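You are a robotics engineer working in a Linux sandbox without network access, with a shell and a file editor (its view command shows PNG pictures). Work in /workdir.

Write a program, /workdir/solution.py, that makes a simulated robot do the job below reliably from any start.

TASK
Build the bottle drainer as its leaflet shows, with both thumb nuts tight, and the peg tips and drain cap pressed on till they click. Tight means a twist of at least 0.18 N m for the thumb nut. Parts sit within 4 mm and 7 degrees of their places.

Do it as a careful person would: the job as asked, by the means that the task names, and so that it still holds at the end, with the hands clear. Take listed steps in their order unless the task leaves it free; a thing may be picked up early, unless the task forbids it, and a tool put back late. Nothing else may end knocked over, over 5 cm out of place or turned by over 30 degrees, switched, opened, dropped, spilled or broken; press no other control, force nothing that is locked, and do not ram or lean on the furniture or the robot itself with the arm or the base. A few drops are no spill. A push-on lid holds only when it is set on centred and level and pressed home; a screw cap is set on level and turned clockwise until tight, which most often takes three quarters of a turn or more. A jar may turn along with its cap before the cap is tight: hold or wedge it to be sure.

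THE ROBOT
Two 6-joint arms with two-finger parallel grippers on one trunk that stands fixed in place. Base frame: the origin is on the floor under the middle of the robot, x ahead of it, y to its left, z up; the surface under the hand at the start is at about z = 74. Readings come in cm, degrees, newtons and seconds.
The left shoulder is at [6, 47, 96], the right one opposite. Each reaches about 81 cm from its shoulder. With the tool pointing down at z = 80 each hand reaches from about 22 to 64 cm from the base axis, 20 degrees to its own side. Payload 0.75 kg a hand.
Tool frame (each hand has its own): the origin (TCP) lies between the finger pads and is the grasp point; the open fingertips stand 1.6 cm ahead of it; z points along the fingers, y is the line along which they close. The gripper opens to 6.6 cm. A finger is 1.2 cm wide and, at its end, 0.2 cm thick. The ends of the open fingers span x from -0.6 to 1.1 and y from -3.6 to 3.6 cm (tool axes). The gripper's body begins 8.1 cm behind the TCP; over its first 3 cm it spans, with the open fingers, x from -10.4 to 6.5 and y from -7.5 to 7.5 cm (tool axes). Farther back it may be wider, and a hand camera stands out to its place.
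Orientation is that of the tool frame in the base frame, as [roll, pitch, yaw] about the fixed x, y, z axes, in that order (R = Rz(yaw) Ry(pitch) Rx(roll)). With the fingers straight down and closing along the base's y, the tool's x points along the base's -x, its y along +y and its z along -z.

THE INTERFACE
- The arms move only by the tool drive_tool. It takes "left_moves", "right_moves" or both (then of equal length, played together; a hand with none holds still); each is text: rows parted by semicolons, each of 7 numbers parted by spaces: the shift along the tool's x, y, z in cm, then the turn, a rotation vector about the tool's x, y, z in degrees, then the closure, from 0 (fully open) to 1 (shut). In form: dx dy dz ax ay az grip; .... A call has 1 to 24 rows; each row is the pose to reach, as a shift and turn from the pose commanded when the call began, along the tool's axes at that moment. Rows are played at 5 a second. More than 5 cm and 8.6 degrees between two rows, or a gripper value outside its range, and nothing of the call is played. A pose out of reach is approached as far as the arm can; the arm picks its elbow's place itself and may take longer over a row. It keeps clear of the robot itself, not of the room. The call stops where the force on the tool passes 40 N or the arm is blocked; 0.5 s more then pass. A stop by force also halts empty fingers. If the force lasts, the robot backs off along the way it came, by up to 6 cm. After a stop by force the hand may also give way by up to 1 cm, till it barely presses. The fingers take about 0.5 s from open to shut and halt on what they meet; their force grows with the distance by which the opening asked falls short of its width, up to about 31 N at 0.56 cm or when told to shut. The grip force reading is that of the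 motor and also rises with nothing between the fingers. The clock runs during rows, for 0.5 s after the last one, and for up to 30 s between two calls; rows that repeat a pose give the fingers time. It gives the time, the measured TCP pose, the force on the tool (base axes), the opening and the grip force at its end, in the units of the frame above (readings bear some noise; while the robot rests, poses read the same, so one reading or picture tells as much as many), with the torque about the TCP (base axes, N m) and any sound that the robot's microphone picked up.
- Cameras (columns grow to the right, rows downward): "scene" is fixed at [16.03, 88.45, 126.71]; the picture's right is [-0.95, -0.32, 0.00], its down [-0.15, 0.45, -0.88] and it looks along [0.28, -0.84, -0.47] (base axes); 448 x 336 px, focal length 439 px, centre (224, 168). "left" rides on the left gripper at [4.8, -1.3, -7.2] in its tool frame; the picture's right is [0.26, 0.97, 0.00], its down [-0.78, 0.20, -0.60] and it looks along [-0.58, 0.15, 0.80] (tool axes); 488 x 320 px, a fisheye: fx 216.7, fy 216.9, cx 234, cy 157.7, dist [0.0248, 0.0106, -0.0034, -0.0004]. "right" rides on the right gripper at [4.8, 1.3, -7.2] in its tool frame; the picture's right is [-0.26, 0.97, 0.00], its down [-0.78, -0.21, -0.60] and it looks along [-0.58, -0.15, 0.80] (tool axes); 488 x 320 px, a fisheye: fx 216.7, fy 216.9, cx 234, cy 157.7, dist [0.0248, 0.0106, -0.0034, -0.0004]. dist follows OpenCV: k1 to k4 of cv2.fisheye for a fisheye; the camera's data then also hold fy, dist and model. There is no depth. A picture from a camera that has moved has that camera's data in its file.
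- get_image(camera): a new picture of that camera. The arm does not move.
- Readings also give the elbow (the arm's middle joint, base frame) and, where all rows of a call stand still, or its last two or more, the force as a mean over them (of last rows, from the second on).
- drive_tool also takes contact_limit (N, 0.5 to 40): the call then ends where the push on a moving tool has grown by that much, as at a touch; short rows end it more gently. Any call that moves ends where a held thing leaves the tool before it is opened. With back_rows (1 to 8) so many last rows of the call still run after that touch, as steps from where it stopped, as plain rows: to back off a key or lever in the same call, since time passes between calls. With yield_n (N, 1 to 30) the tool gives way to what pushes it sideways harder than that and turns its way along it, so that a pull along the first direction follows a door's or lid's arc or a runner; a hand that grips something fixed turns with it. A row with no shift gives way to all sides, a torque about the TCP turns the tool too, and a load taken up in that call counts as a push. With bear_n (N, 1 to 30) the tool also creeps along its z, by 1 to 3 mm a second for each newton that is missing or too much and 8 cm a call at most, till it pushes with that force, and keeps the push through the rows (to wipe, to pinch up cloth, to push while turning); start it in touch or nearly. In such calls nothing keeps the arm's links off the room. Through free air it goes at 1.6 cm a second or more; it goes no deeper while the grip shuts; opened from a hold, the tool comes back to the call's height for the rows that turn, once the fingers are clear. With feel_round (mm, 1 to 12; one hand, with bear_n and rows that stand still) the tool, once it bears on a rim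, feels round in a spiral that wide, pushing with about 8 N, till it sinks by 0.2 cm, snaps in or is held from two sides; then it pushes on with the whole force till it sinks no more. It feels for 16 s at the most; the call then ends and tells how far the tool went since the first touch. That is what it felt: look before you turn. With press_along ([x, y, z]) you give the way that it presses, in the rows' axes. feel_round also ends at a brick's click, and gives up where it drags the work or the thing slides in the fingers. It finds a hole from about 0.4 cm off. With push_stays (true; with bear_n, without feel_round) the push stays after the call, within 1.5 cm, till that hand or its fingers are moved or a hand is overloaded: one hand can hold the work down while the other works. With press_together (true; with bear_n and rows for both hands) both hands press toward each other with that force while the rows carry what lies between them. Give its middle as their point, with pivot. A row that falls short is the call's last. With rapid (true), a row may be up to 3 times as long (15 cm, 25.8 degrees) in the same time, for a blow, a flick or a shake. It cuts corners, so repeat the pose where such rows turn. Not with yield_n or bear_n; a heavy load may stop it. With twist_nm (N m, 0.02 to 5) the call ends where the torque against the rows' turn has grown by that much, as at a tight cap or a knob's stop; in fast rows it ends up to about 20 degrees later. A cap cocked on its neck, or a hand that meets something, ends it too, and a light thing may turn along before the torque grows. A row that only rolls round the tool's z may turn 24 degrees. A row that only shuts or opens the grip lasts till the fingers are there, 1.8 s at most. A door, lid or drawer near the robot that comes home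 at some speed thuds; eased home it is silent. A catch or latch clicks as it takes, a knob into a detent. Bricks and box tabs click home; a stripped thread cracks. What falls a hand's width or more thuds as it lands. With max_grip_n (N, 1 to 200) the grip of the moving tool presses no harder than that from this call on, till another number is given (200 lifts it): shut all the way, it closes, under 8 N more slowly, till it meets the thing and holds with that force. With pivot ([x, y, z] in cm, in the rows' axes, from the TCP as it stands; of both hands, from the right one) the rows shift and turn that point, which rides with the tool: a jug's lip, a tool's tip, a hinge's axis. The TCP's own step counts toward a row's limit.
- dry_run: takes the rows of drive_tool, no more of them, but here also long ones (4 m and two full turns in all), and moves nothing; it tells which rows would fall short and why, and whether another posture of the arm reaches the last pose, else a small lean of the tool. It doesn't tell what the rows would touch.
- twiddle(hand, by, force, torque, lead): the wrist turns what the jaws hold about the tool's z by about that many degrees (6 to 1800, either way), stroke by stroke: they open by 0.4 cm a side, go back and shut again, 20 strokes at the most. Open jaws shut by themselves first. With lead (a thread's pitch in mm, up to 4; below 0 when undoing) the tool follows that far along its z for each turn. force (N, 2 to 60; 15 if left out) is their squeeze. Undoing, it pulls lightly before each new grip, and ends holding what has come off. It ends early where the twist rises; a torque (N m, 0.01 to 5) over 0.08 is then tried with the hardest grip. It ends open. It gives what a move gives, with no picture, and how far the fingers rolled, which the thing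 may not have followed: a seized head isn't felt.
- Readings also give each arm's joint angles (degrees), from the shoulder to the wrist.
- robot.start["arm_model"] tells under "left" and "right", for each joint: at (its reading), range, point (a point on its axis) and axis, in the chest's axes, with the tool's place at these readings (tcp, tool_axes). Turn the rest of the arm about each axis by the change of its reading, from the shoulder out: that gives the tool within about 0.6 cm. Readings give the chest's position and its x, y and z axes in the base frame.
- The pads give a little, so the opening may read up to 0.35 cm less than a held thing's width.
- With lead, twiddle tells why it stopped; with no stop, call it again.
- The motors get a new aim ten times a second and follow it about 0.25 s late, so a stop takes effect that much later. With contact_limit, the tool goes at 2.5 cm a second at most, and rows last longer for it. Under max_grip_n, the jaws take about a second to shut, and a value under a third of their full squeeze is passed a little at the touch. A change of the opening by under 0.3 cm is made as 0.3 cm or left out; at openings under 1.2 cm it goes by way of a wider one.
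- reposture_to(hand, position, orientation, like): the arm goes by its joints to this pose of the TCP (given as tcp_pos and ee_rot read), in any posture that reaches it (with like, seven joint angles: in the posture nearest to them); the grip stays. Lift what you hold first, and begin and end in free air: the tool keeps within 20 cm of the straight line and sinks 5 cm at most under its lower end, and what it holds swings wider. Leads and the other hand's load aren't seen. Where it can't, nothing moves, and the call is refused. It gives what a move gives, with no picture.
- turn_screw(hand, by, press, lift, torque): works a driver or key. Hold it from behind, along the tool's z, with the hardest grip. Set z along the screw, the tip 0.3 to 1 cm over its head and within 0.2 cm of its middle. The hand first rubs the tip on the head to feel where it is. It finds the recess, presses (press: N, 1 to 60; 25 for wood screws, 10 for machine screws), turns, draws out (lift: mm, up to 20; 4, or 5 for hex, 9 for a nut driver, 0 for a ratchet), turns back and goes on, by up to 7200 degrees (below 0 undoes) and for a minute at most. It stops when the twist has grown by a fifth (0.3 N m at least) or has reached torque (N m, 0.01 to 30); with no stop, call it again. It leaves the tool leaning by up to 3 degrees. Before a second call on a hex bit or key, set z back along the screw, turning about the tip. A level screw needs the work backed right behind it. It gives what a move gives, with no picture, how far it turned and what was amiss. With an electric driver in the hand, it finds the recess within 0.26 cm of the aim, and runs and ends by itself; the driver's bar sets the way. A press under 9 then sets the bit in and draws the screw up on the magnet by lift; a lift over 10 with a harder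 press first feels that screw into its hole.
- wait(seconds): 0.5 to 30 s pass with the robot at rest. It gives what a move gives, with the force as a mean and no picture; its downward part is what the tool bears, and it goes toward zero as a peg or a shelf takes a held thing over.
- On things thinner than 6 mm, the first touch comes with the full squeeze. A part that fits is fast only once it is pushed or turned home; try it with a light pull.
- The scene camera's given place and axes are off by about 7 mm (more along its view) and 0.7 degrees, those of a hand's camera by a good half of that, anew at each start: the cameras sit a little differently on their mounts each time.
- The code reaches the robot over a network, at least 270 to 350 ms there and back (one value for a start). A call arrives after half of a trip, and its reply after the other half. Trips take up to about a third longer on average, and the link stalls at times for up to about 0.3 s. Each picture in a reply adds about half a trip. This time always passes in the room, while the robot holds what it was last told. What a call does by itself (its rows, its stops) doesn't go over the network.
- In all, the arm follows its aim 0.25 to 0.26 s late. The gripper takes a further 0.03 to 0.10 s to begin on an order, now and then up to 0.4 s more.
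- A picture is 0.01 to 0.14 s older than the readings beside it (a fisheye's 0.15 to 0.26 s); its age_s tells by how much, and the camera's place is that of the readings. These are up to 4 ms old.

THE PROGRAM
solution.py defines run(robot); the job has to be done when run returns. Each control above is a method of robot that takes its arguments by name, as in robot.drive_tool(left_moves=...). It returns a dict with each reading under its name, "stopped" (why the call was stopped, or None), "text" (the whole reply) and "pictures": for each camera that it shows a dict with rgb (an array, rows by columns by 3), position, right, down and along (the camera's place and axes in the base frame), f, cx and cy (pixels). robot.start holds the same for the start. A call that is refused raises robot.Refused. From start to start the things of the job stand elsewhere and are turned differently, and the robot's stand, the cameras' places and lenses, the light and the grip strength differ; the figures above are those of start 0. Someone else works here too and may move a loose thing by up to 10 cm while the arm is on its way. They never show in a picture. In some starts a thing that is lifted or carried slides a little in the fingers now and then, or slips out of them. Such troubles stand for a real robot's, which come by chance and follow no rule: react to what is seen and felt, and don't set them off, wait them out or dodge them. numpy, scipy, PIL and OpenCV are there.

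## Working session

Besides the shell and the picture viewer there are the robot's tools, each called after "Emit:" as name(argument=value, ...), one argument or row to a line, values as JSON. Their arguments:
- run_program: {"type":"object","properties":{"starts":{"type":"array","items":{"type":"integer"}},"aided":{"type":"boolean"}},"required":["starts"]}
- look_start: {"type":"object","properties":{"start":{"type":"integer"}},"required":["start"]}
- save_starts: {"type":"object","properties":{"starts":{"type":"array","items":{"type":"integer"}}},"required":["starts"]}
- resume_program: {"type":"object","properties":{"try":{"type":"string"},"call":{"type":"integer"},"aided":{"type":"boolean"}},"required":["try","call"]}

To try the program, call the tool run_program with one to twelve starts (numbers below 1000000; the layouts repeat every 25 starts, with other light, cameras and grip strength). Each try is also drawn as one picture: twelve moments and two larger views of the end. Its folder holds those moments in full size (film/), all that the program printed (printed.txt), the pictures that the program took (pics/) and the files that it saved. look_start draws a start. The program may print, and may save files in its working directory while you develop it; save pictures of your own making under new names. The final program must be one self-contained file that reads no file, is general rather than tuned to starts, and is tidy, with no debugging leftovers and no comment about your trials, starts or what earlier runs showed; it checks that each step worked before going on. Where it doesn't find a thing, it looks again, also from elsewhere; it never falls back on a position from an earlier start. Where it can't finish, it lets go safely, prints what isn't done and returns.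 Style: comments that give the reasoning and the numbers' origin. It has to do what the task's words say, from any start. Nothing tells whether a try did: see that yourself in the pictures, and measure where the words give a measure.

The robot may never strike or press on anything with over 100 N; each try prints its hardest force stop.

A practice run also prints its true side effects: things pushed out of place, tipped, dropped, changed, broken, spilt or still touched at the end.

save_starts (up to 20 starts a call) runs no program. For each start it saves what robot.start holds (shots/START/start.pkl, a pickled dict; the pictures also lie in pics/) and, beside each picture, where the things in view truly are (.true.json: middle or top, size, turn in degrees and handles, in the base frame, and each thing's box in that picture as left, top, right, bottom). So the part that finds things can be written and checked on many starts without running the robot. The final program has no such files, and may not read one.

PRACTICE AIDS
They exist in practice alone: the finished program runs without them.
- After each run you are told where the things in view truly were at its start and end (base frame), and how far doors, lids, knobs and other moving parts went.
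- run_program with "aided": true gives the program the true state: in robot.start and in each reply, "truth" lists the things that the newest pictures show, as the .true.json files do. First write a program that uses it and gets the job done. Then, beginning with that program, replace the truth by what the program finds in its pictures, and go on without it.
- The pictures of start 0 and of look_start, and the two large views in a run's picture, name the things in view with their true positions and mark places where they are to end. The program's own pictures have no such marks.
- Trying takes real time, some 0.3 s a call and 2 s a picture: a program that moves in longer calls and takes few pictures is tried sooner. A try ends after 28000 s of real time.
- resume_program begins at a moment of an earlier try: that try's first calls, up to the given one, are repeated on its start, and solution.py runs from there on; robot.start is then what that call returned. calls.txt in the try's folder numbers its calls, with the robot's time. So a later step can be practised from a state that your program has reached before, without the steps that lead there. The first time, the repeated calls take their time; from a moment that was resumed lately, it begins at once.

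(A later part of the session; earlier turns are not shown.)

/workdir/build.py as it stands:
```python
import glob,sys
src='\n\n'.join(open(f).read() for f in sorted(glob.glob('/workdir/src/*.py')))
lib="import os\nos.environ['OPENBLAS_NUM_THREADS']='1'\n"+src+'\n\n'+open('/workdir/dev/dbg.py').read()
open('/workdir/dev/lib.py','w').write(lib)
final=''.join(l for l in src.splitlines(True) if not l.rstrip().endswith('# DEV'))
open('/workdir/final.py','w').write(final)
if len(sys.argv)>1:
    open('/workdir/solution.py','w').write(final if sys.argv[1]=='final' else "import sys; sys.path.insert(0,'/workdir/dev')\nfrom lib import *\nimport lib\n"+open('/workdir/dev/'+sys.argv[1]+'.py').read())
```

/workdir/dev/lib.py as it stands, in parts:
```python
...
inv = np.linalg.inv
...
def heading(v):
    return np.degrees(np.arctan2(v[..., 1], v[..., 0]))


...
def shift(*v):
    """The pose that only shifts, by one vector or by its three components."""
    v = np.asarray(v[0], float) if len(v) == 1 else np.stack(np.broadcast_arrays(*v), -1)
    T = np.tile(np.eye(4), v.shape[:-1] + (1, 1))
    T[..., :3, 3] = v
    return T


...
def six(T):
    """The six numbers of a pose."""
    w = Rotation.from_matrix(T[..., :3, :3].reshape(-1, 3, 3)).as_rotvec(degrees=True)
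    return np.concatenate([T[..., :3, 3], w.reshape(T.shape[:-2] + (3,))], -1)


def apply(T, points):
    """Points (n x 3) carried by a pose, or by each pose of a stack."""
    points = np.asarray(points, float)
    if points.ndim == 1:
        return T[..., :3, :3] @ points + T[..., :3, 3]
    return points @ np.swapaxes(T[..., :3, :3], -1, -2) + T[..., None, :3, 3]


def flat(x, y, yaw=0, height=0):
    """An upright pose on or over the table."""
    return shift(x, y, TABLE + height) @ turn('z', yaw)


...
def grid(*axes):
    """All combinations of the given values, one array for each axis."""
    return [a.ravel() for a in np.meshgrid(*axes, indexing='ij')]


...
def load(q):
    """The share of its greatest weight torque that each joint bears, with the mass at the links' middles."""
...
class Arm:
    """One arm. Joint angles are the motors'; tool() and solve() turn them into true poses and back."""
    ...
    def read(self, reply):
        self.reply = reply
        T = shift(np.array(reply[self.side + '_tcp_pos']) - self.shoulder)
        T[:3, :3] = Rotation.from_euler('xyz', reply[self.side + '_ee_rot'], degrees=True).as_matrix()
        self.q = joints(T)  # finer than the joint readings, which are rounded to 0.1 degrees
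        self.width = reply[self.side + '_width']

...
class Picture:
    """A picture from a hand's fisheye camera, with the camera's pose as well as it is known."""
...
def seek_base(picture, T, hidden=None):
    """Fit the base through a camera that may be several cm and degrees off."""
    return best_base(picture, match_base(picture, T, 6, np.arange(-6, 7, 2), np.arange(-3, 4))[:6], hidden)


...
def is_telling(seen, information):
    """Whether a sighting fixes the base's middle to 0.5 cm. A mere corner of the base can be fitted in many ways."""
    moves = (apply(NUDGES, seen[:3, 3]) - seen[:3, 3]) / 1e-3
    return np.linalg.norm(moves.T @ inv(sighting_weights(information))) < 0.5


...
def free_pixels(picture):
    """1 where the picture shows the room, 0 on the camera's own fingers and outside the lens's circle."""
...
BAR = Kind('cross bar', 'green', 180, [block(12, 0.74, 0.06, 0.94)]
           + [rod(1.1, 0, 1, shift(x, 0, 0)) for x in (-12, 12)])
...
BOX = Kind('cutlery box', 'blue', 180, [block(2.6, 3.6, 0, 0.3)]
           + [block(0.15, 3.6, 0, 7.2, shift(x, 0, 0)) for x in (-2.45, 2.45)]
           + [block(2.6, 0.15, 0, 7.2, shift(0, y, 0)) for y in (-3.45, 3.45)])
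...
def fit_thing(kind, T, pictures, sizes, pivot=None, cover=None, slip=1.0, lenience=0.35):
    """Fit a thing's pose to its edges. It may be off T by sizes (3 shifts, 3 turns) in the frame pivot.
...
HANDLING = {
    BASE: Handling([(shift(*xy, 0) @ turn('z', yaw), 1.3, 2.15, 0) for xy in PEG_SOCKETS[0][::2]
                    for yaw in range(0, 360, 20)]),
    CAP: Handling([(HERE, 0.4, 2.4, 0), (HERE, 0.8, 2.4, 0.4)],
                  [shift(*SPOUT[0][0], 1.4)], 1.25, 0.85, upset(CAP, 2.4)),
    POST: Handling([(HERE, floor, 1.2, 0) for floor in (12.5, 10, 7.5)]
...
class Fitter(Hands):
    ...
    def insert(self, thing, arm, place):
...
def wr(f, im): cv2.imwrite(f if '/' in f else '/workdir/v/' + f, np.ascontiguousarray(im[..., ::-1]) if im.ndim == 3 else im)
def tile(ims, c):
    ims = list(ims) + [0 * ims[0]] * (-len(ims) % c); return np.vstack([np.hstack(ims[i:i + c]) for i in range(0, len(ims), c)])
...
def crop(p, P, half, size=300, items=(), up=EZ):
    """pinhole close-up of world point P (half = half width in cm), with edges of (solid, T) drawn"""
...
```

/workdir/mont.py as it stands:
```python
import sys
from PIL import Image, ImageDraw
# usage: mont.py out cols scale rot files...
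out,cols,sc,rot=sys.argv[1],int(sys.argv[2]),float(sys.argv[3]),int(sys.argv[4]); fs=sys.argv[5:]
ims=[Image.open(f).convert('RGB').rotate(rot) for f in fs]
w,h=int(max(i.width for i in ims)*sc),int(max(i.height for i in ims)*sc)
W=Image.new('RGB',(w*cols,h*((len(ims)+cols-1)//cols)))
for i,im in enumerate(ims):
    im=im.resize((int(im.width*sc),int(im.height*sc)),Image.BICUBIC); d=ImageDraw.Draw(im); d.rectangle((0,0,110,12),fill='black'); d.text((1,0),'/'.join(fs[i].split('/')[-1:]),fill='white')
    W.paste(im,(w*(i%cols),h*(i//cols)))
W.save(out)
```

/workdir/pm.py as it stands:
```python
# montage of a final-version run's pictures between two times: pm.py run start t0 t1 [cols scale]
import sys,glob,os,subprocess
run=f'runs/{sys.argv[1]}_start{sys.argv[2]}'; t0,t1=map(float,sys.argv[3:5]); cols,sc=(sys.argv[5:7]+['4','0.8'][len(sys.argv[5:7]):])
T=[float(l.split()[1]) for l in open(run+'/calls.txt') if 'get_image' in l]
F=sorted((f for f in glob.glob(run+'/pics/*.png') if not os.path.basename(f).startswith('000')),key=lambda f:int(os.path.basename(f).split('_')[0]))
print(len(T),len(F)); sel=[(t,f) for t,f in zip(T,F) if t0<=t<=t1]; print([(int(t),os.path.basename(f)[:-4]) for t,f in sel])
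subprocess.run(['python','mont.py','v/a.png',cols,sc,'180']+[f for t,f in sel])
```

View /workdir/v/a.png

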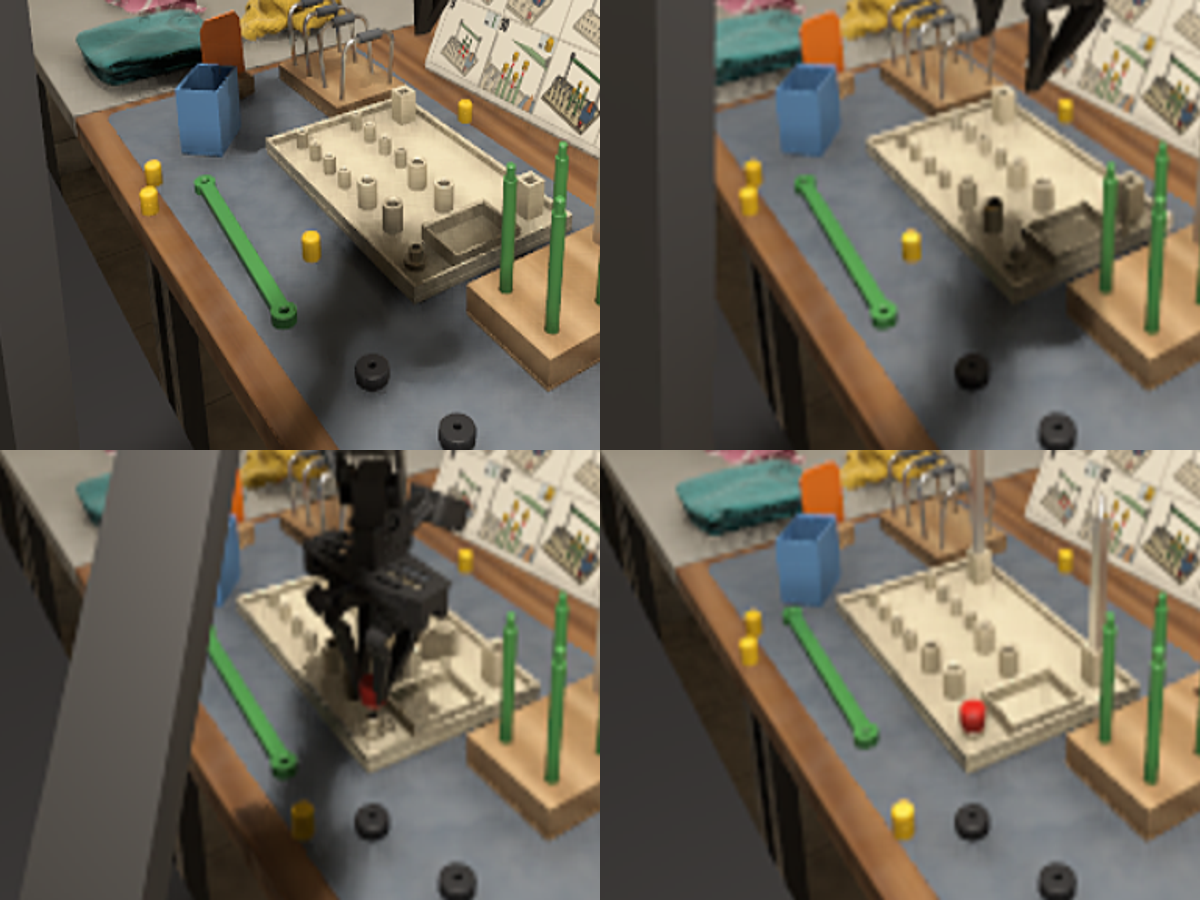

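```bash
cd /workdir && cat >> dev/dbg.py <<'EOF'
def from_file(path, width=6.6):
    """a Picture from a final-version run's png and json"""
    import json
    d = json.load(open(path[:-4] + '.json')); side = path[:-4].split('_')[-1]
    st = {side + '_tcp_pos': [36, 21, 105], side + '_ee_rot': [180, 0, 180], side + '_width': width}
    d['rgb'] = cv2.imread(path)[..., ::-1]
    R = type('R', (), {'start': st, 'get_image': staticmethod(lambda camera: {'pictures': {camera: d}})})
    p = Picture(Arm(R, side)); p.camera = shift(np.array(d['position'])); p.camera[:3, :3] = Rotation.from_matrix(np.transpose([d['right'], d['down'], d['along']])).as_matrix()
    p.free = free_pixels(p); return p
EOF
python build.py; cat > t53.py <<'EOF'
import sys; sys.path.insert(0,'dev')
from lib import *
p=from_file('runs/019_start118/pics/256_left.png',3.4); B=flat(49.1,4.3,-92)
T,s,I=seek_base(p,inv(p.camera)@B); print(s,is_telling(T,I),six(inv(p.camera)@B@inv(T))); p.camera=B@inv(T)
for d in np.arange(-6,7.,1):
    t0=time.time(); T,s,_=fit_thing(BAR,flat(33.7,5.8,86)@shift(d,0,0),[p],(0.4,0.6,.2,0,0,4)); print(d,'%.2f'%s,T[:3,3],heading(T[:3,0]).round(),'%.2fs'%(time.time()-t0))
EOF
python t53.py
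```

```text
0.4531404219846675 True [-0.88  0.68 -0.    3.28  0.01  0.26]
-6.0 0.30 [33.5  -0.09 74.23] 86.0 0.07s
-5.0 0.30 [33.6   0.98 74.16] 86.0 0.07s
-4.0 0.34 [33.64  1.73 74.31] 86.0 0.07s
-3.0 0.36 [33.74  3.12 74.2 ] 85.0 0.07s
-2.0 0.38 [33.8   3.96 74.25] 85.0 0.07s
-1.0 0.42 [33.88  4.91 74.28] 85.0 0.07s
0.0 0.45 [33.94  5.77 74.3 ] 85.0 0.06s
1.0 0.44 [34.04  6.93 74.28] 85.0 0.07s
2.0 0.45 [34.16  8.17 74.25] 85.0 0.07s
3.0 0.51 [34.28  9.55 74.23] 85.0 0.06s
4.0 0.58 [34.31 10.14 74.3 ] 85.0 0.06s
5.0 0.61 [34.33 10.58 74.34] 85.0 0.06s
6.0 0.56 [34.46 11.95 74.31] 85.0 0.06s
```

```bash
cd /workdir && cat > /tmp/f.py <<'EOF'
import glob,os,cv2,numpy as np,sys
run='runs/019_start114'
T=[float(l.split()[1]) for l in open(run+'/calls.txt') if 'get_image' in l]
F=sorted((f for f in glob.glob(run+'/pics/*.png') if not os.path.basename(f).startswith('000')),key=lambda f:int(os.path.basename(f).split('_')[0]))
for t,f in zip(T,F):
    im=cv2.imread(f).astype(int); b=((im[...,0]-im[...,2])>0.3*im[...,0]+5).mean()
    if b>0.06: print(int(t),os.path.basename(f),round(b,2),end='; ')
EOF
python /tmp/f.py
```

```text
76 041_left.png 0.06; 1855 793_left.png 0.09; 1876 801_left.png 0.08; 1889 808_left.png 0.07; 1968 839_left.png 0.08; 1989 847_left.png 0.08; 2002 854_left.png 0.08; 2015 862_left.png 0.08; 2134 906_left.png 0.09; 2154 914_left.png 0.08; 2167 921_left.png 0.08; 2181 928_left.png 0.06; 2303 973_left.png 0.07; 
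```

```bash
cd /workdir && python pm.py 019 114 1825 1905
```

```text
236 236
[(1833, '785_left'), (1855, '793_left'), (1864, '796_right'), (1876, '801_left'), (1878, '803_right'), (1889, '808_left'), (1892, '810_right'), (1903, '815_left')]
```

View /workdir/v/a.png

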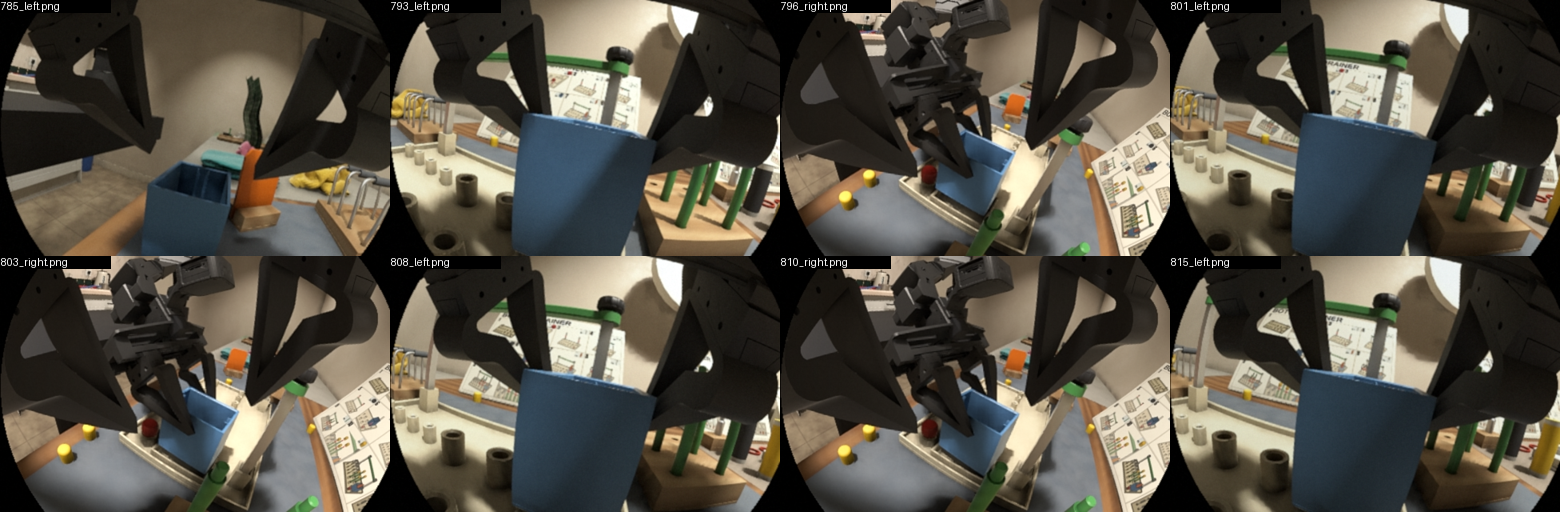

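```bash
cd /workdir && cat > t54.py <<'EOF'
import sys; sys.path.insert(0,'dev')
from lib import *
import glob
ims=[]
F=sorted(glob.glob('runs/019_start114/pics/*.png'),key=lambda f:int(os.path.basename(f).split('_')[0]))
for f in F:
    n=int(os.path.basename(f).split('_')[0])
    if n not in (796,803,810,817,841,842,849,856,864,908,909,916,923,930,975,976): continue
    p=from_file(f); B=flat(45.4,3.1,-94)
    T,s,I=seek_base(p,inv(p.camera)@B); seen=p.camera@T; p.camera=B@inv(T)
    G=B@HANDLING[BOX].places[0]@shift(0,0,2.3)
    fits=[fit_thing(BOX,G@shift(x,y,z),[p],(.4,.4,.4,4,4,4),G@shift(0,0,5)) for x,y,z in zip(*grid((-.6,.6),(-1.2,0,1.2),(-1,0,1)))]
    T,sh,_=max(fits,key=lambda f:f[1]); print(n,'%.2f'%s,seen[:2,3],heading(seen[:3,0]).round(1),'%.2f'%sh,six(inv(G)@T))
    ims.append(crop(p,apply(G,(0,0,2.)),9,420,[(BOX.solid,T)]))
wr('a.png',tile(ims,5))
EOF
python t54.py
```

```text
796 0.30 [43.85  2.42] -89.3 0.63 [-0.42 -0.33 -0.26 -1.   -0.93  3.29]
803 0.30 [43.79  2.4 ] -89.5 0.62 [-0.56 -0.02 -0.67 -1.61  0.45 -0.46]
810 0.31 [43.83  2.37] -89.5 0.54 [-0.17 -0.17 -1.08  0.07 -2.31  4.93]
817 0.35 [43.84  2.4 ] -89.4 0.53 [ 0.31 -0.15 -0.86 -0.78 -0.22  4.57]
842 0.38 [44.22  3.37] -90.7 0.68 [ 0.23  0.65  0.43 -0.97 -2.77 -8.66]
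849 0.23 [44.28  2.4 ] -91.3 0.69 [ -0.88   0.32  -0.27   1.74  -3.6  -10.57]
856 0.27 [44.27  4.79] -92.9 0.68 [ 1.22  1.02  0.59 -0.9  -3.93 -7.27]
864 0.38 [44.29  3.16] -90.6 0.71 [-0.12  0.29 -0.16  1.    0.54 -9.04]
909 0.30 [43.95  2.58] -89.3 0.66 [-0.14 -0.17  0.19 -0.7   0.04  0.22]
916 0.30 [43.82  2.41] -89.4 0.61 [-0.81 -0.21 -1.2  -1.43  0.11  3.21]
923 0.32 [43.83  2.44] -89.3 0.60 [-0.58 -0.07 -0.92 -0.21  0.32 -1.68]
930 0.30 [43.85  2.37] -89.4 0.49 [-0.12  0.65 -0.25 -0.13  0.24 -9.08]
976 0.32 [44.9   2.79] -90.7 0.69 [-0.25 -0.36  0.04 -1.19  1.5  -0.18]
```

View /workdir/v/a.png

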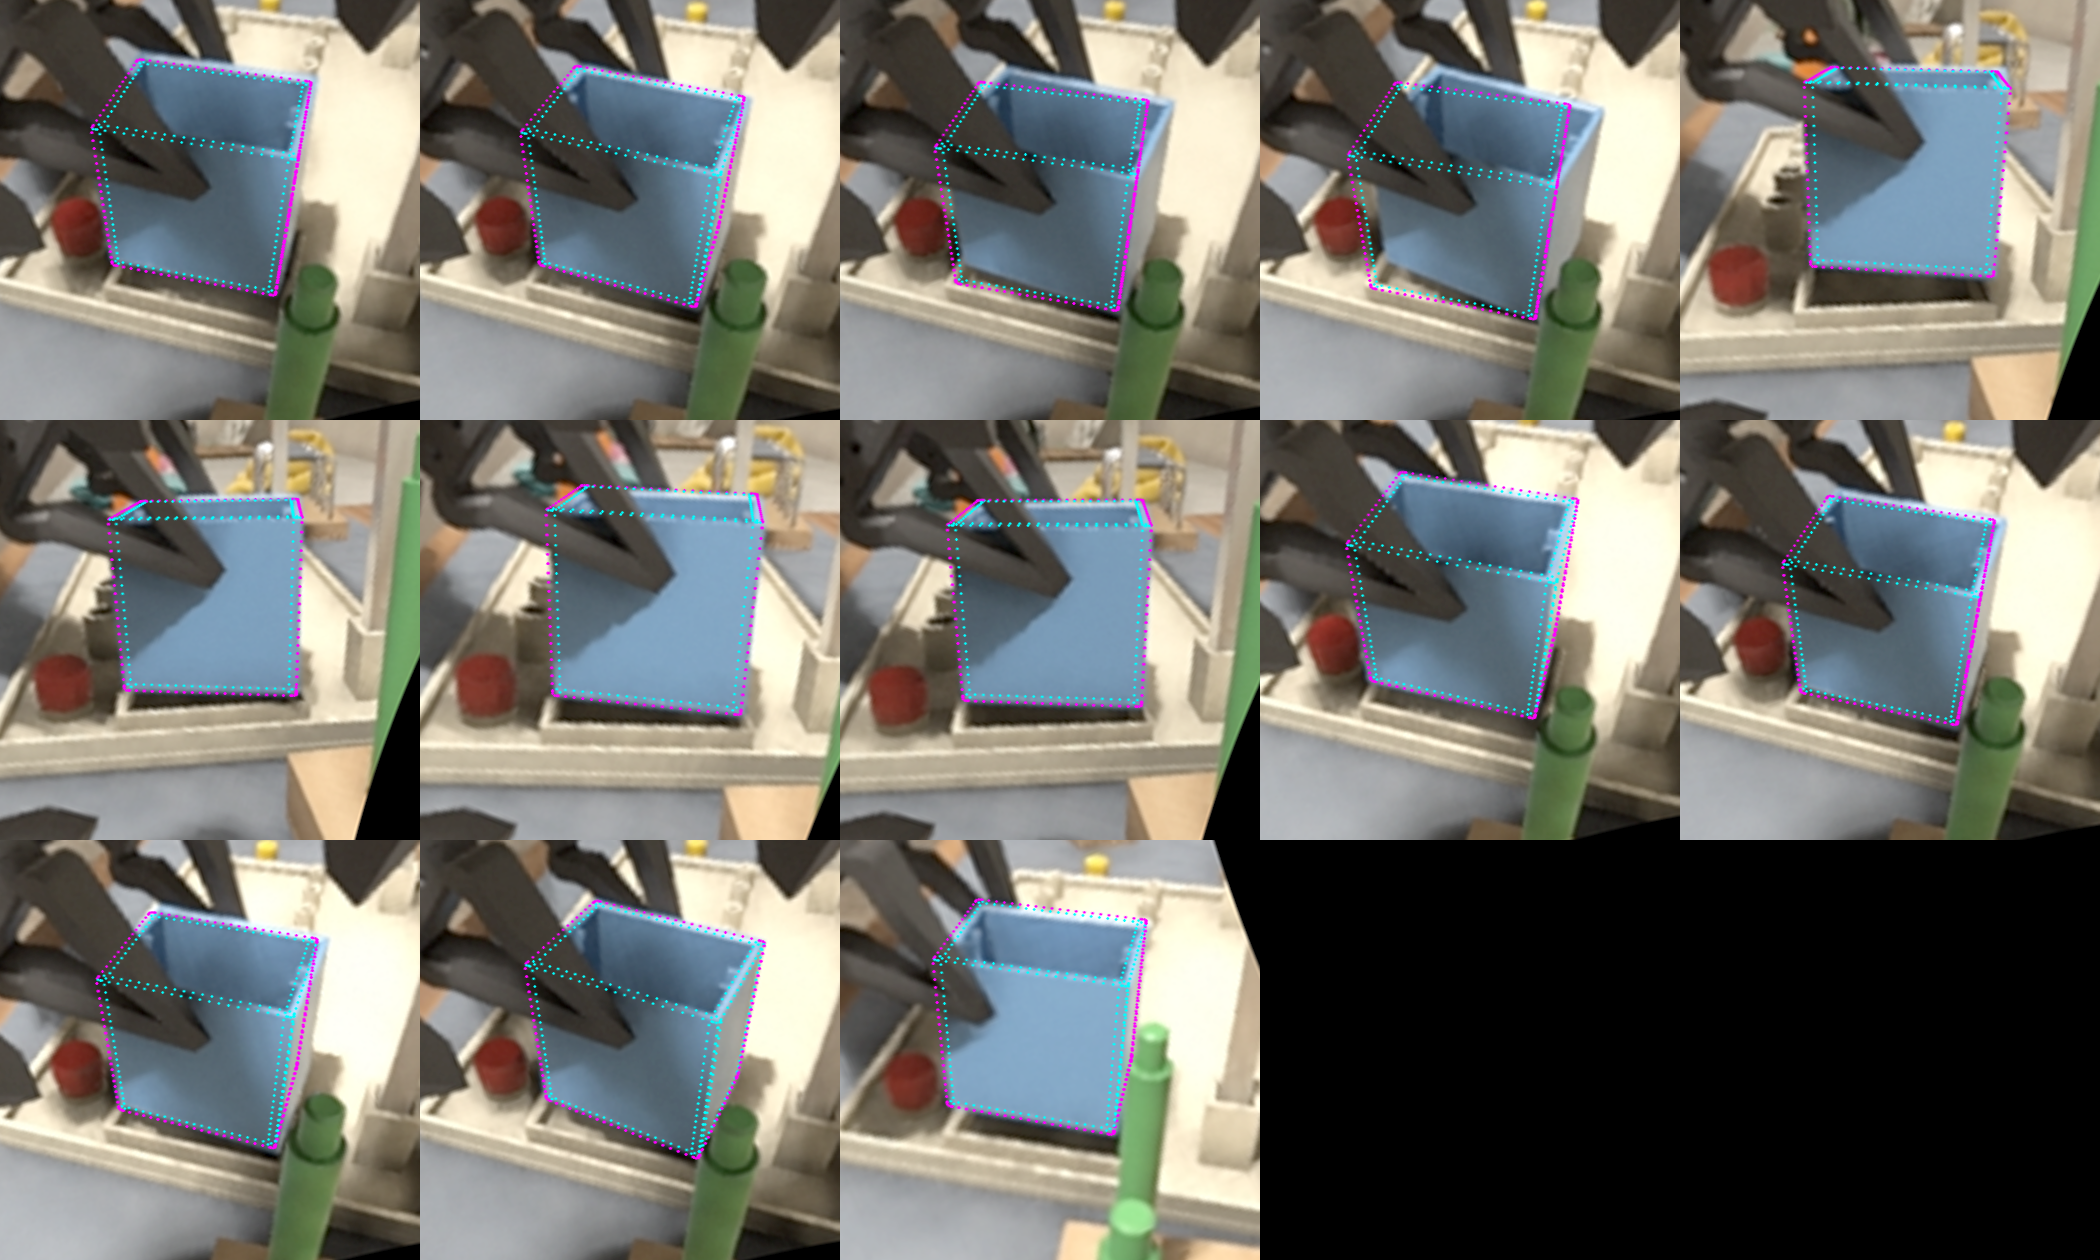

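```bash
cd /workdir && for f in runs/01[678]_start*/out.txt; do awk -v f=$(basename $(dirname $f)) '/=====/{on=($0~/cutlery box/); if(on) printf "\n%s %s ", f, $(NF-1)} on&&/ sight /{s=$0; sub(/.*base/,"",s); gsub(/ +/," ",s); sub(/unsure [0-9.]* /,"",s); printf "%s |", s} on&&/\] in /{printf " IN"}' $f; done | cut -c1-260
```

```text
016_start57 L30+R45 
016_start57 L25+R50  [48, 77] 2 share 0.56 off [-0.29 0.03 0.01 0.02 0.41 1.29] | IN
016_start58 L15  [72, 70] 2 share 0.39 off [ 0.34 0.02 0.02 -0.57 -0.2 0.16] | IN
016_start59 L55+R15  [83, 55] 2 share 0.41 off [-0.12 0.05 -0.22 -0.06 -1.03 0.33] | IN
016_start60 L50+R30  [59, 65] 2 share 0.38 off [ 0.03 0.01 -0.29 0.31 1.09 0.46] | IN
016_start61 L15  [62, 66] 2 share 0.36 off [-0.01 0.04 -0.04 -0.39 0.55 0.28] | IN
016_start62 L35  [60, 69] 2 share 0.54 off [-0.01 0.05 -0.01 0.15 0.07 -0.26] | IN
016_start63 L40  [85] 1 share 0.82 off [ 0.06 -0.11 -0.37 -0.56 6.81 -0.32] | [85, 78] 2 share 0.59 off [ 0. -0.11 -0.44 -0.66 6.34 -0.1 ] | IN
016_start64 L50  [61, 60] 2 share 0.63 off [ 0. 0.03 -0.1 -0.38 0.76 -0.27] | IN [55, 64] 2 share 0.59 off [-0. 0.04 -0.02 -0.15 -1.14 0.44] | IN
016_start65 L45  [52, 69] 2 share 0.56 off [-0.13 0.06 -0.04 -0.17 0.92 -0.32] | IN
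016_start66 L20  [61, 59] 2 share 0.42 off [ 0.04 0.02 -0.01 -0.3 0.23 -0.28] | IN
016_start67 L20  [51, 79] 2 share 0.48 off [ 0.18 0.01 0.04 0.46 -0.1 0.55] | IN
016_start68 L50+R30  [61, 59] 2 share 0.31 off [ 0.09 0.03 -0.06 0.36 2.58 -0.19] | IN
017_start69 L25  [55, 62] 2 share 0.48 off [-0.01 0.03 -0.06 0.13 0.85 -0.23] | IN
017_start70 L45  [59, 57] 2 share 0.57 off [ 0.23 0.06 -0.57 0. 0.82 0.27] | IN
017_start71 R40  [54, 59] 2 share 0.49 off [-0.06 0.02 -0.32 0.01 0.86 -0.58] | IN
017_start72 L35  [63, 65] 2 share 0.38 off [ 0.07 0.03 -0.63 0.1 0.03 -0.21] | IN
017_start73 L40+R35  [81, 67] 2 share 0.51 off [ 0. 0.05 -0.04 0.13 0.07 -0. ] | IN
017_start74 L15  [62, 66] 2 share 0.36 off [ 0.22 0.03 0.05 0.06 0.06 -0.1 ] | IN
017_start85 L50+R30  [63, 50] 2 share 0.41 off [-0.05 0.03 -0.17 0.06 0.97 0.84] | IN
017_start90 L40  [55, 54] 2 share 0.54 off [ 0.01 0.06 -0. -0.4 1.15 -0.15] | IN
018_start75 L15  [70, 75] 2 share 0.58 off [ 0.2 0.01 0.1 -0.15 -0.43 0.17] | IN
018_start76 L45  [54, 65] 2 share 0.60 off [0.05 0.07 0.01 0.25 1.26 0.87] | IN
018_start77 L45  [58, 66] 2 share 0.61 off [ 0.04 0.07 -0.09 -0.73 0.7 0.44] | IN [52, 66] 2 share 0.60 off [ 0.05 -0. 0.1 0.38 -0.07 -0.6 ] | IN
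018_start78 L25+R50  [69] 1 share 0.38 off [-0.03 -0.05 -0.13 -0.44 1.06 0.87] | [69, 60] 2 share 0.40 off [-0.12 -0.01 -0.03 -0.08 0.85 0.6 ] | IN [44, 64] 2 share 0.48 off [ 0.09 -0.01 0.08 -0.14 0.18 -0.66] | IN
018_start79 L50+R30  [62, 69] 2 share 0.30 off [ 0.07 -0.02 0.02 0.23 1.71 0.14] | IN
018_start80 L35+R40  [60, 60] 2 share 0.40 off [ 0.02 -0.03 0.02 0.23 1.3 0.55] | IN
018_start81 L15  [67, 66] 2 share 0.44 off [ 0.18 0.02 0.1 -0.31 -0.35 0.02] | IN
018_start82 L30+R45  [60, 67] 2 share 0.52 off [-0.05 0.01 0.01 0.31 1.21 0.53] | IN
018_start83 L15  [67, 41] 1 share 0.45 off [ 0.15 0.03 0.1 -0.32 -0.28 0.23] | [67, 41, 53] 2 share 0.40 off [ 0.15 0.01 0.1 -0.47 -0.28 -0.01] | IN
018_start84 R60  [52, 72] 2 share 0.53 off [ 0.09 0.03 -0.02 -0.21 0.19 -1.08] | IN
018_start94 L25  [68, 66] 2 share 0.56 off [ 0.08 0.04 0.07 -0.07 0.08 -0.17] | IN [68, 64] 2 share 0.60 off [0.01 0.01 0.01 0.23 0.46 0.16] | IN
018_start95 L45  [46, 63] 2 share 0.63 off [ 0.17 0.05 0.03 -0.31 0.33 0.38] | IN
```

```bash
cd /workdir && python - <<'EOF'
import glob,re,numpy as np
np.set_printoptions(precision=2,suppress=True,linewidth=200)
D={}
for f in sorted(glob.glob('runs/01[678]_start*/out.txt')):
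    last=None;first=True
    for l in open(f):
        if '=====' in l: first=True
        m=re.search(r'sight (.*?) base .* off \[(.*?)\]',l)
        if m: last=m.group(1),np.array(m.group(2).split(),float)
        if '] in ' in l and first and last: D.setdefault(last[0],[]).append(last[1]); first=False
for k,v in D.items(): v=np.array(v); print(k,len(v),'mean',v.mean(0),'sd',v.std(0),'max',abs(v).max(0))
EOF
```

```text
drain cap 32 mean [ 0.11  0.   -0.08  0.03  1.15 -0.  ] sd [0.09 0.03 0.07 0.13 0.34 0.  ] max [0.31 0.07 0.3  0.37 1.81 0.01]
square post 64 mean [-0.13  0.02 -0.26  0.07  0.11  0.01] sd [0.2  0.07 0.32 0.22 0.99 0.83] max [0.56 0.22 1.43 0.71 2.52 2.46]
cross bar 32 mean [ 0.15  0.02 -0.04  0.08 -0.11 -0.15] sd [0.19 0.12 0.19 0.81 1.09 0.34] max [0.42 0.32 0.46 1.6  4.41 0.95]
thumb nut 68 mean [-0.02 -0.01  0.04  0.04  0.29 -0.  ] sd [0.15 0.07 0.12 0.15 1.07 0.02] max [0.52 0.19 0.4  0.39 3.76 0.07]
cutlery box 32 mean [ 0.04  0.03 -0.08 -0.08  0.72  0.12] sd [0.12 0.03 0.18 0.3  1.23 0.46] max [0.34 0.11 0.63 0.73 6.34 1.29]
divider 32 mean [-0.02  0.03  0.   -0.13  0.35 -0.24] sd [0.18 0.08 0.18 0.28 0.82 0.38] max [0.57 0.17 0.45 0.67 2.77 1.22]
saucer hoop 124 mean [-0.03  0.05 -0.04 -0.1   0.35  0.13] sd [0.1  0.04 0.15 0.84 0.99 0.49] max [0.37 0.16 0.49 2.45 4.72 1.43]
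bottle peg 126 mean [-0.11 -0.   -0.11  0.05  0.25 -0.  ] sd [0.16 0.05 0.23 0.35 1.18 0.01] max [0.48 0.17 1.33 0.96 3.56 0.08]
peg tip 119 mean [ 0.01 -0.   -0.03 -0.1   0.36 -0.  ] sd [0.09 0.05 0.1  0.19 1.07 0.01] max [0.3  0.15 0.27 0.5  3.73 0.06]
```

```bash
cd /workdir && cat > t55.py <<'EOF'
import sys; sys.path.insert(0,'dev')
from lib import *
import glob,re
mode=sys.argv[1]
ds=np.arange(-10,11)
for f in sorted(glob.glob('runs/01[678]_start*/out.txt')):
    ns=re.findall(r'#(\d+) %s cross bar'%mode,open(f).read())
    if not ns: continue
    tag,kind,pics,T=pickle.load(open(f[:-7]+'tr/%s.pkl'%ns[-1 if mode=='sight' else 0],'rb'))
    sizes=(0.3,0.3,0.03,0,0,3) if mode=='take' and T[2,3]<75 else (.3,.2,.3,.8,4,1.2)
    s=np.array([fit_thing(BAR,T@shift(d,0,0),pics,sizes,slip=1 if mode=='take' else .3)[1] for d in ds])
    print(f[5:-8],len(pics),'%.2f'%s[10],np.int32(np.rint(100*(s[10]-s))))
EOF
python t55.py take > /tmp/a.txt & python t55.py sight > /tmp/b.txt; wait; cat /tmp/a.txt /tmp/b.txt
```

```text
016_start57 1 0.56 [15 14 11  8  8  6  4  3 -3 -3  0 -2  6  7  9 10 12 14 13 17 18]
016_start58 1 0.66 [15 16 14 14 17 14 11 10  7  6  0  1 11 13 15 16 18 22 24 27 29]
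016_start59 1 0.68 [18 17 16 16 10 12  5  2 -1  0  0  5 10 12 13 17 21 23 23 29 31]
016_start60 1 0.60 [15 15 16 13 14 10  8  3  1 -6  0  4  6 10 12 14 16 20 21 22 25]
016_start61 1 0.45 [12 17 12 11 10 14 18 12 12  6  0 -3  6 10 12 -1  1  5  9  4  7]
016_start62 1 0.63 [20 18 17 17 15  9  9  3 -3 -4  0  6  8 12 15 14 18 17 20 22 25]
016_start63 1 0.62 [24 18 18 17 17 19 16 13  4 -1  0  4 11 13 14 14 17 20 24 26 27]
016_start64 1 0.70 [20 16 20 19 17 14 10  9  9  4  0 -1  5  5 11 12 13 17 19 22 31]
016_start65 1 0.60 [20 21 19 16 13 11  7  9  3  3  0  7  9 10 10 10 15 20 20 22 22]
016_start66 1 0.70 [16 12 13 13 12 12 13 10  4  4  0  5 10 12 16 18 21 27 32 35 36]
016_start67 1 0.59 [24 17 18 16 15 12 12 12  6  4  0  1  8 10 12 14 17 21 24 25 27]
016_start68 1 0.50 [ 14   9   7   7   5   3   6   4   2 -17   0   2  -7  -4  -1  12  10   4   6   8  11]
017_start1001 1 0.53 [ 6  2 -1  5  7  5  7  8  5  4  0  6 12 14 16 18 22 21 16 18 29]
017_start1007 1 0.53 [12  7  5  5  6  4  5  8  5  4  0 -1  9 13 14 16 18 19 22 24 23]
017_start1013 1 0.45 [ 3 -3  2  2  2  1  2  7  5  2  0  6 11 12 14 15 17 20 21 20 22]
017_start1019 1 0.51 [-6 -7 -8 -8 -2  0  3  5  6  5  0  5  8 12 13 14 15 16 18 18 20]
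017_start69 1 0.72 [10  7  7  6  3  3  3  4  2  2  0  6  6  8 15 17 21 25 29 31 33]
017_start70 1 0.63 [ 1  2  3  1  3 -1 -4 -5 -4 -3  0  9 10 13 15 15 19 22 24 28 28]
017_start71 1 0.83 [23 20 19 17 18 15 13 10  7  2  0  1 11 13 19 24 26 30 34 39 42]
017_start72 1 0.75 [ 9  7  7  7  6  7  7  5  4  1  0  5  7  8 15 19 24 33 34 38 40]
017_start73 1 0.74 [13 13 12 10  9  6  1 -1 -2 -1  0  8  9 11 13 14 18 21 24 28 31]
017_start74 1 0.76 [18 14 13 11  8  6  5  4  2 -2  0  5 11 14 20 22 23 25 26 29 30]
017_start85 1 0.51 [14 16 15 14 12 11  7  8  5  4  0  2  7  8 13 14 16 19 18 20 20]
017_start90 1 0.49 [ 9 10 12 12 13 12 15 12  7  4  0 -3  4  5 11 13 16 21 21 11 15]
018_start75 1 0.53 [ 9  9  6  6  5  3  6  9  8  4  0  7 11 11 14 15 16 19 21 24 28]
018_start76 1 0.65 [23 19 18 17 18 14 14  6  1 -2  0  3  8 12 16 20 21 24 25 27 28]
018_start77 1 0.75 [24 20 19 18 16 10  8  8  3  3  0  3 11 13 15 18 20 23 29 35 33]
018_start78 1 0.63 [12 16 16 13 11  9  7  3  1 -3  0  8 10 10 12 15 15 20 23 25 24]
018_start79 1 0.72 [26 20 25 17 14 17  9  8  3  9  0  1  5  6  5  3  5  7 12 17 18]
018_start81 1 0.67 [22 16 12 13 10  9 10  9  5  4  0  5  7 10 13 14 17 20 23 23 26]
018_start82 1 0.74 [17 16 17 18 15 12 11  6  1 -1  0  9 12 14 17 18 21 24 26 29 30]
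018_start83 1 0.68 [22 17 15 16 18 14 15 11  8  6  0 11 13 16 17 18 19 24 28 29 32]
018_start84 1 0.69 [27 23 23 20 20 20 15 11  6 -2  0  0  9 11 11 12 16 17 20 24 27]
018_start94 1 0.61 [ 8  6  9 16 19 21 13 11  6 -3  0  5  7  7 11 16 21 23 23 26 27]
018_start95 1 0.56 [ 17  15  14   9   9   8   1   1 -10  -1   0   4   6   7   8   7   5   7   8  10  10]
016_start57 2 0.73 [22 20 20 17 15 14 12 11  9  6  0 10 14 18 18 19 18 20 20 21 23]
016_start58 2 0.54 [ 1  2  7  6  5  4  0  5  4 -2  0 -5  1  1  5  6  6  7 10 12 11]
016_start59 2 0.80 [25 23 22 19 17 15 10  9  6  2  0  6 12 16 16 15 10  9  9 12 11]
016_start60 3 0.74 [29 27 23 27 25 18 17 12  7  5  0  6  8 11 14 16 19 19 21 19 21]
016_start61 2 0.71 [24 23 23 19 19 16 15 13 12  6  0  9 10 12 14 16 18 21 24 25 25]
016_start62 2 0.76 [12 13 12  9  8  6  9  7  6  5  0  9 14 18 22 25 25 28 26 28 28]
016_start63 4 0.79 [19 18 20 17 15 10 10  8  6  1  0  0  4 12 14 18 21 23 27 32 32]
016_start64 3 0.71 [ 8  7 11  9  9  8  3  1  0  1  0  2 12 13 12 14 18 24 27 30 30]
016_start65 3 0.71 [22 21 20 21 15 14 13 10  8  2  0  0  5  5  5  7  8 11 12 12  9]
016_start66 2 0.75 [28 28 23 18 19 18 15 13 10  4  0  9 12 16 19 20 24 28 30 29 30]
016_start68 2 0.76 [22 21 20 16 16 18 11 10  8  4  0  5 13 16 14 15 13  9 10 12 14]
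017_start69 2 0.67 [ 1  5  4  5  2  2 -2 -2 -3 -4  0 -1  9  6  8 10 15 18 19 21 20]
017_start70 3 0.50 [32 26 21 15 12 11  8  5  3  2  0 -1  1  2  2  2  3  4  6  8  9]
017_start71 2 0.48 [-10 -10  -8  -7  -7  -5  -4  -4   1   3   0  -1   1   1   4   8  12  13  14  11  12]
017_start72 2 0.80 [23 23 26 24 23 21 19 15 12  9  0  0 11 15 19 22 26 28 25 24 23]
017_start73 2 0.77 [25 22 20 17 16 14 11 11  9  4  0  4 10 18 21 22 21 22 22 24 27]
017_start74 2 0.70 [16 15 12 10 10  8  4  3  3  0  0  0  4  4  4  6  7  0 -2  1  7]
017_start85 3 0.77 [29 29 28 24 21 19 18 14 11  8  0  7 11 12 15 20 22 24 24 23 23]
017_start90 2 0.70 [11 12 15 13 11 10  8  6  3  1  0  7 12 14 19 18 20 22 25 28 29]
018_start75 2 0.64 [19 23 21 18 17 13 12  9  6 -1  0  6 12 13 13 14 17 22 26 31 36]
018_start76 2 0.78 [ 7  9  6  7  5  4  5  4  7  4  0 10 10 15 18 23 25 24 23 21 20]
018_start77 2 0.75 [28 27 25 20 17 15 12  8  8  8  0  6 11 15 15 18 20 20 24 24 26]
018_start78 2 0.74 [20 18 14 14  9  8  8  6  6  5  0  4  7 12 15 16 16 16 14 14 15]
018_start79 2 0.71 [22 20 16 12 10  8  8  8  8  7  0  6 12 13 15 16 18 18 20 24 27]
018_start81 2 0.76 [23 22 24 23 19 19 16 14 11  3  0 10 13 14 17 17 22 26 30 32 31]
018_start82 3 0.72 [29 25 24 23 20 17 14 12  9  9  0  5  8 13 15 14 14 12 13 15 16]
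018_start83 2 0.66 [18 22 20 19 18 14 18 16 12  2  0  4 11 12 15 16 16 18 20 19 18]
018_start84 2 0.73 [20 21 16 16 14 13 11  7  2  2  0  2  7  8 11 16 18 19 19 20 19]
018_start94 3 0.79 [30 29 34 28 21 18 14 11  9  4  0  5 10 12 14 16 18 20 21 22 23]
018_start95 2 0.81 [32 33 30 26 22 20 14 12 10  9  0 13 19 21 23 25 23 23 23 26 28]
```

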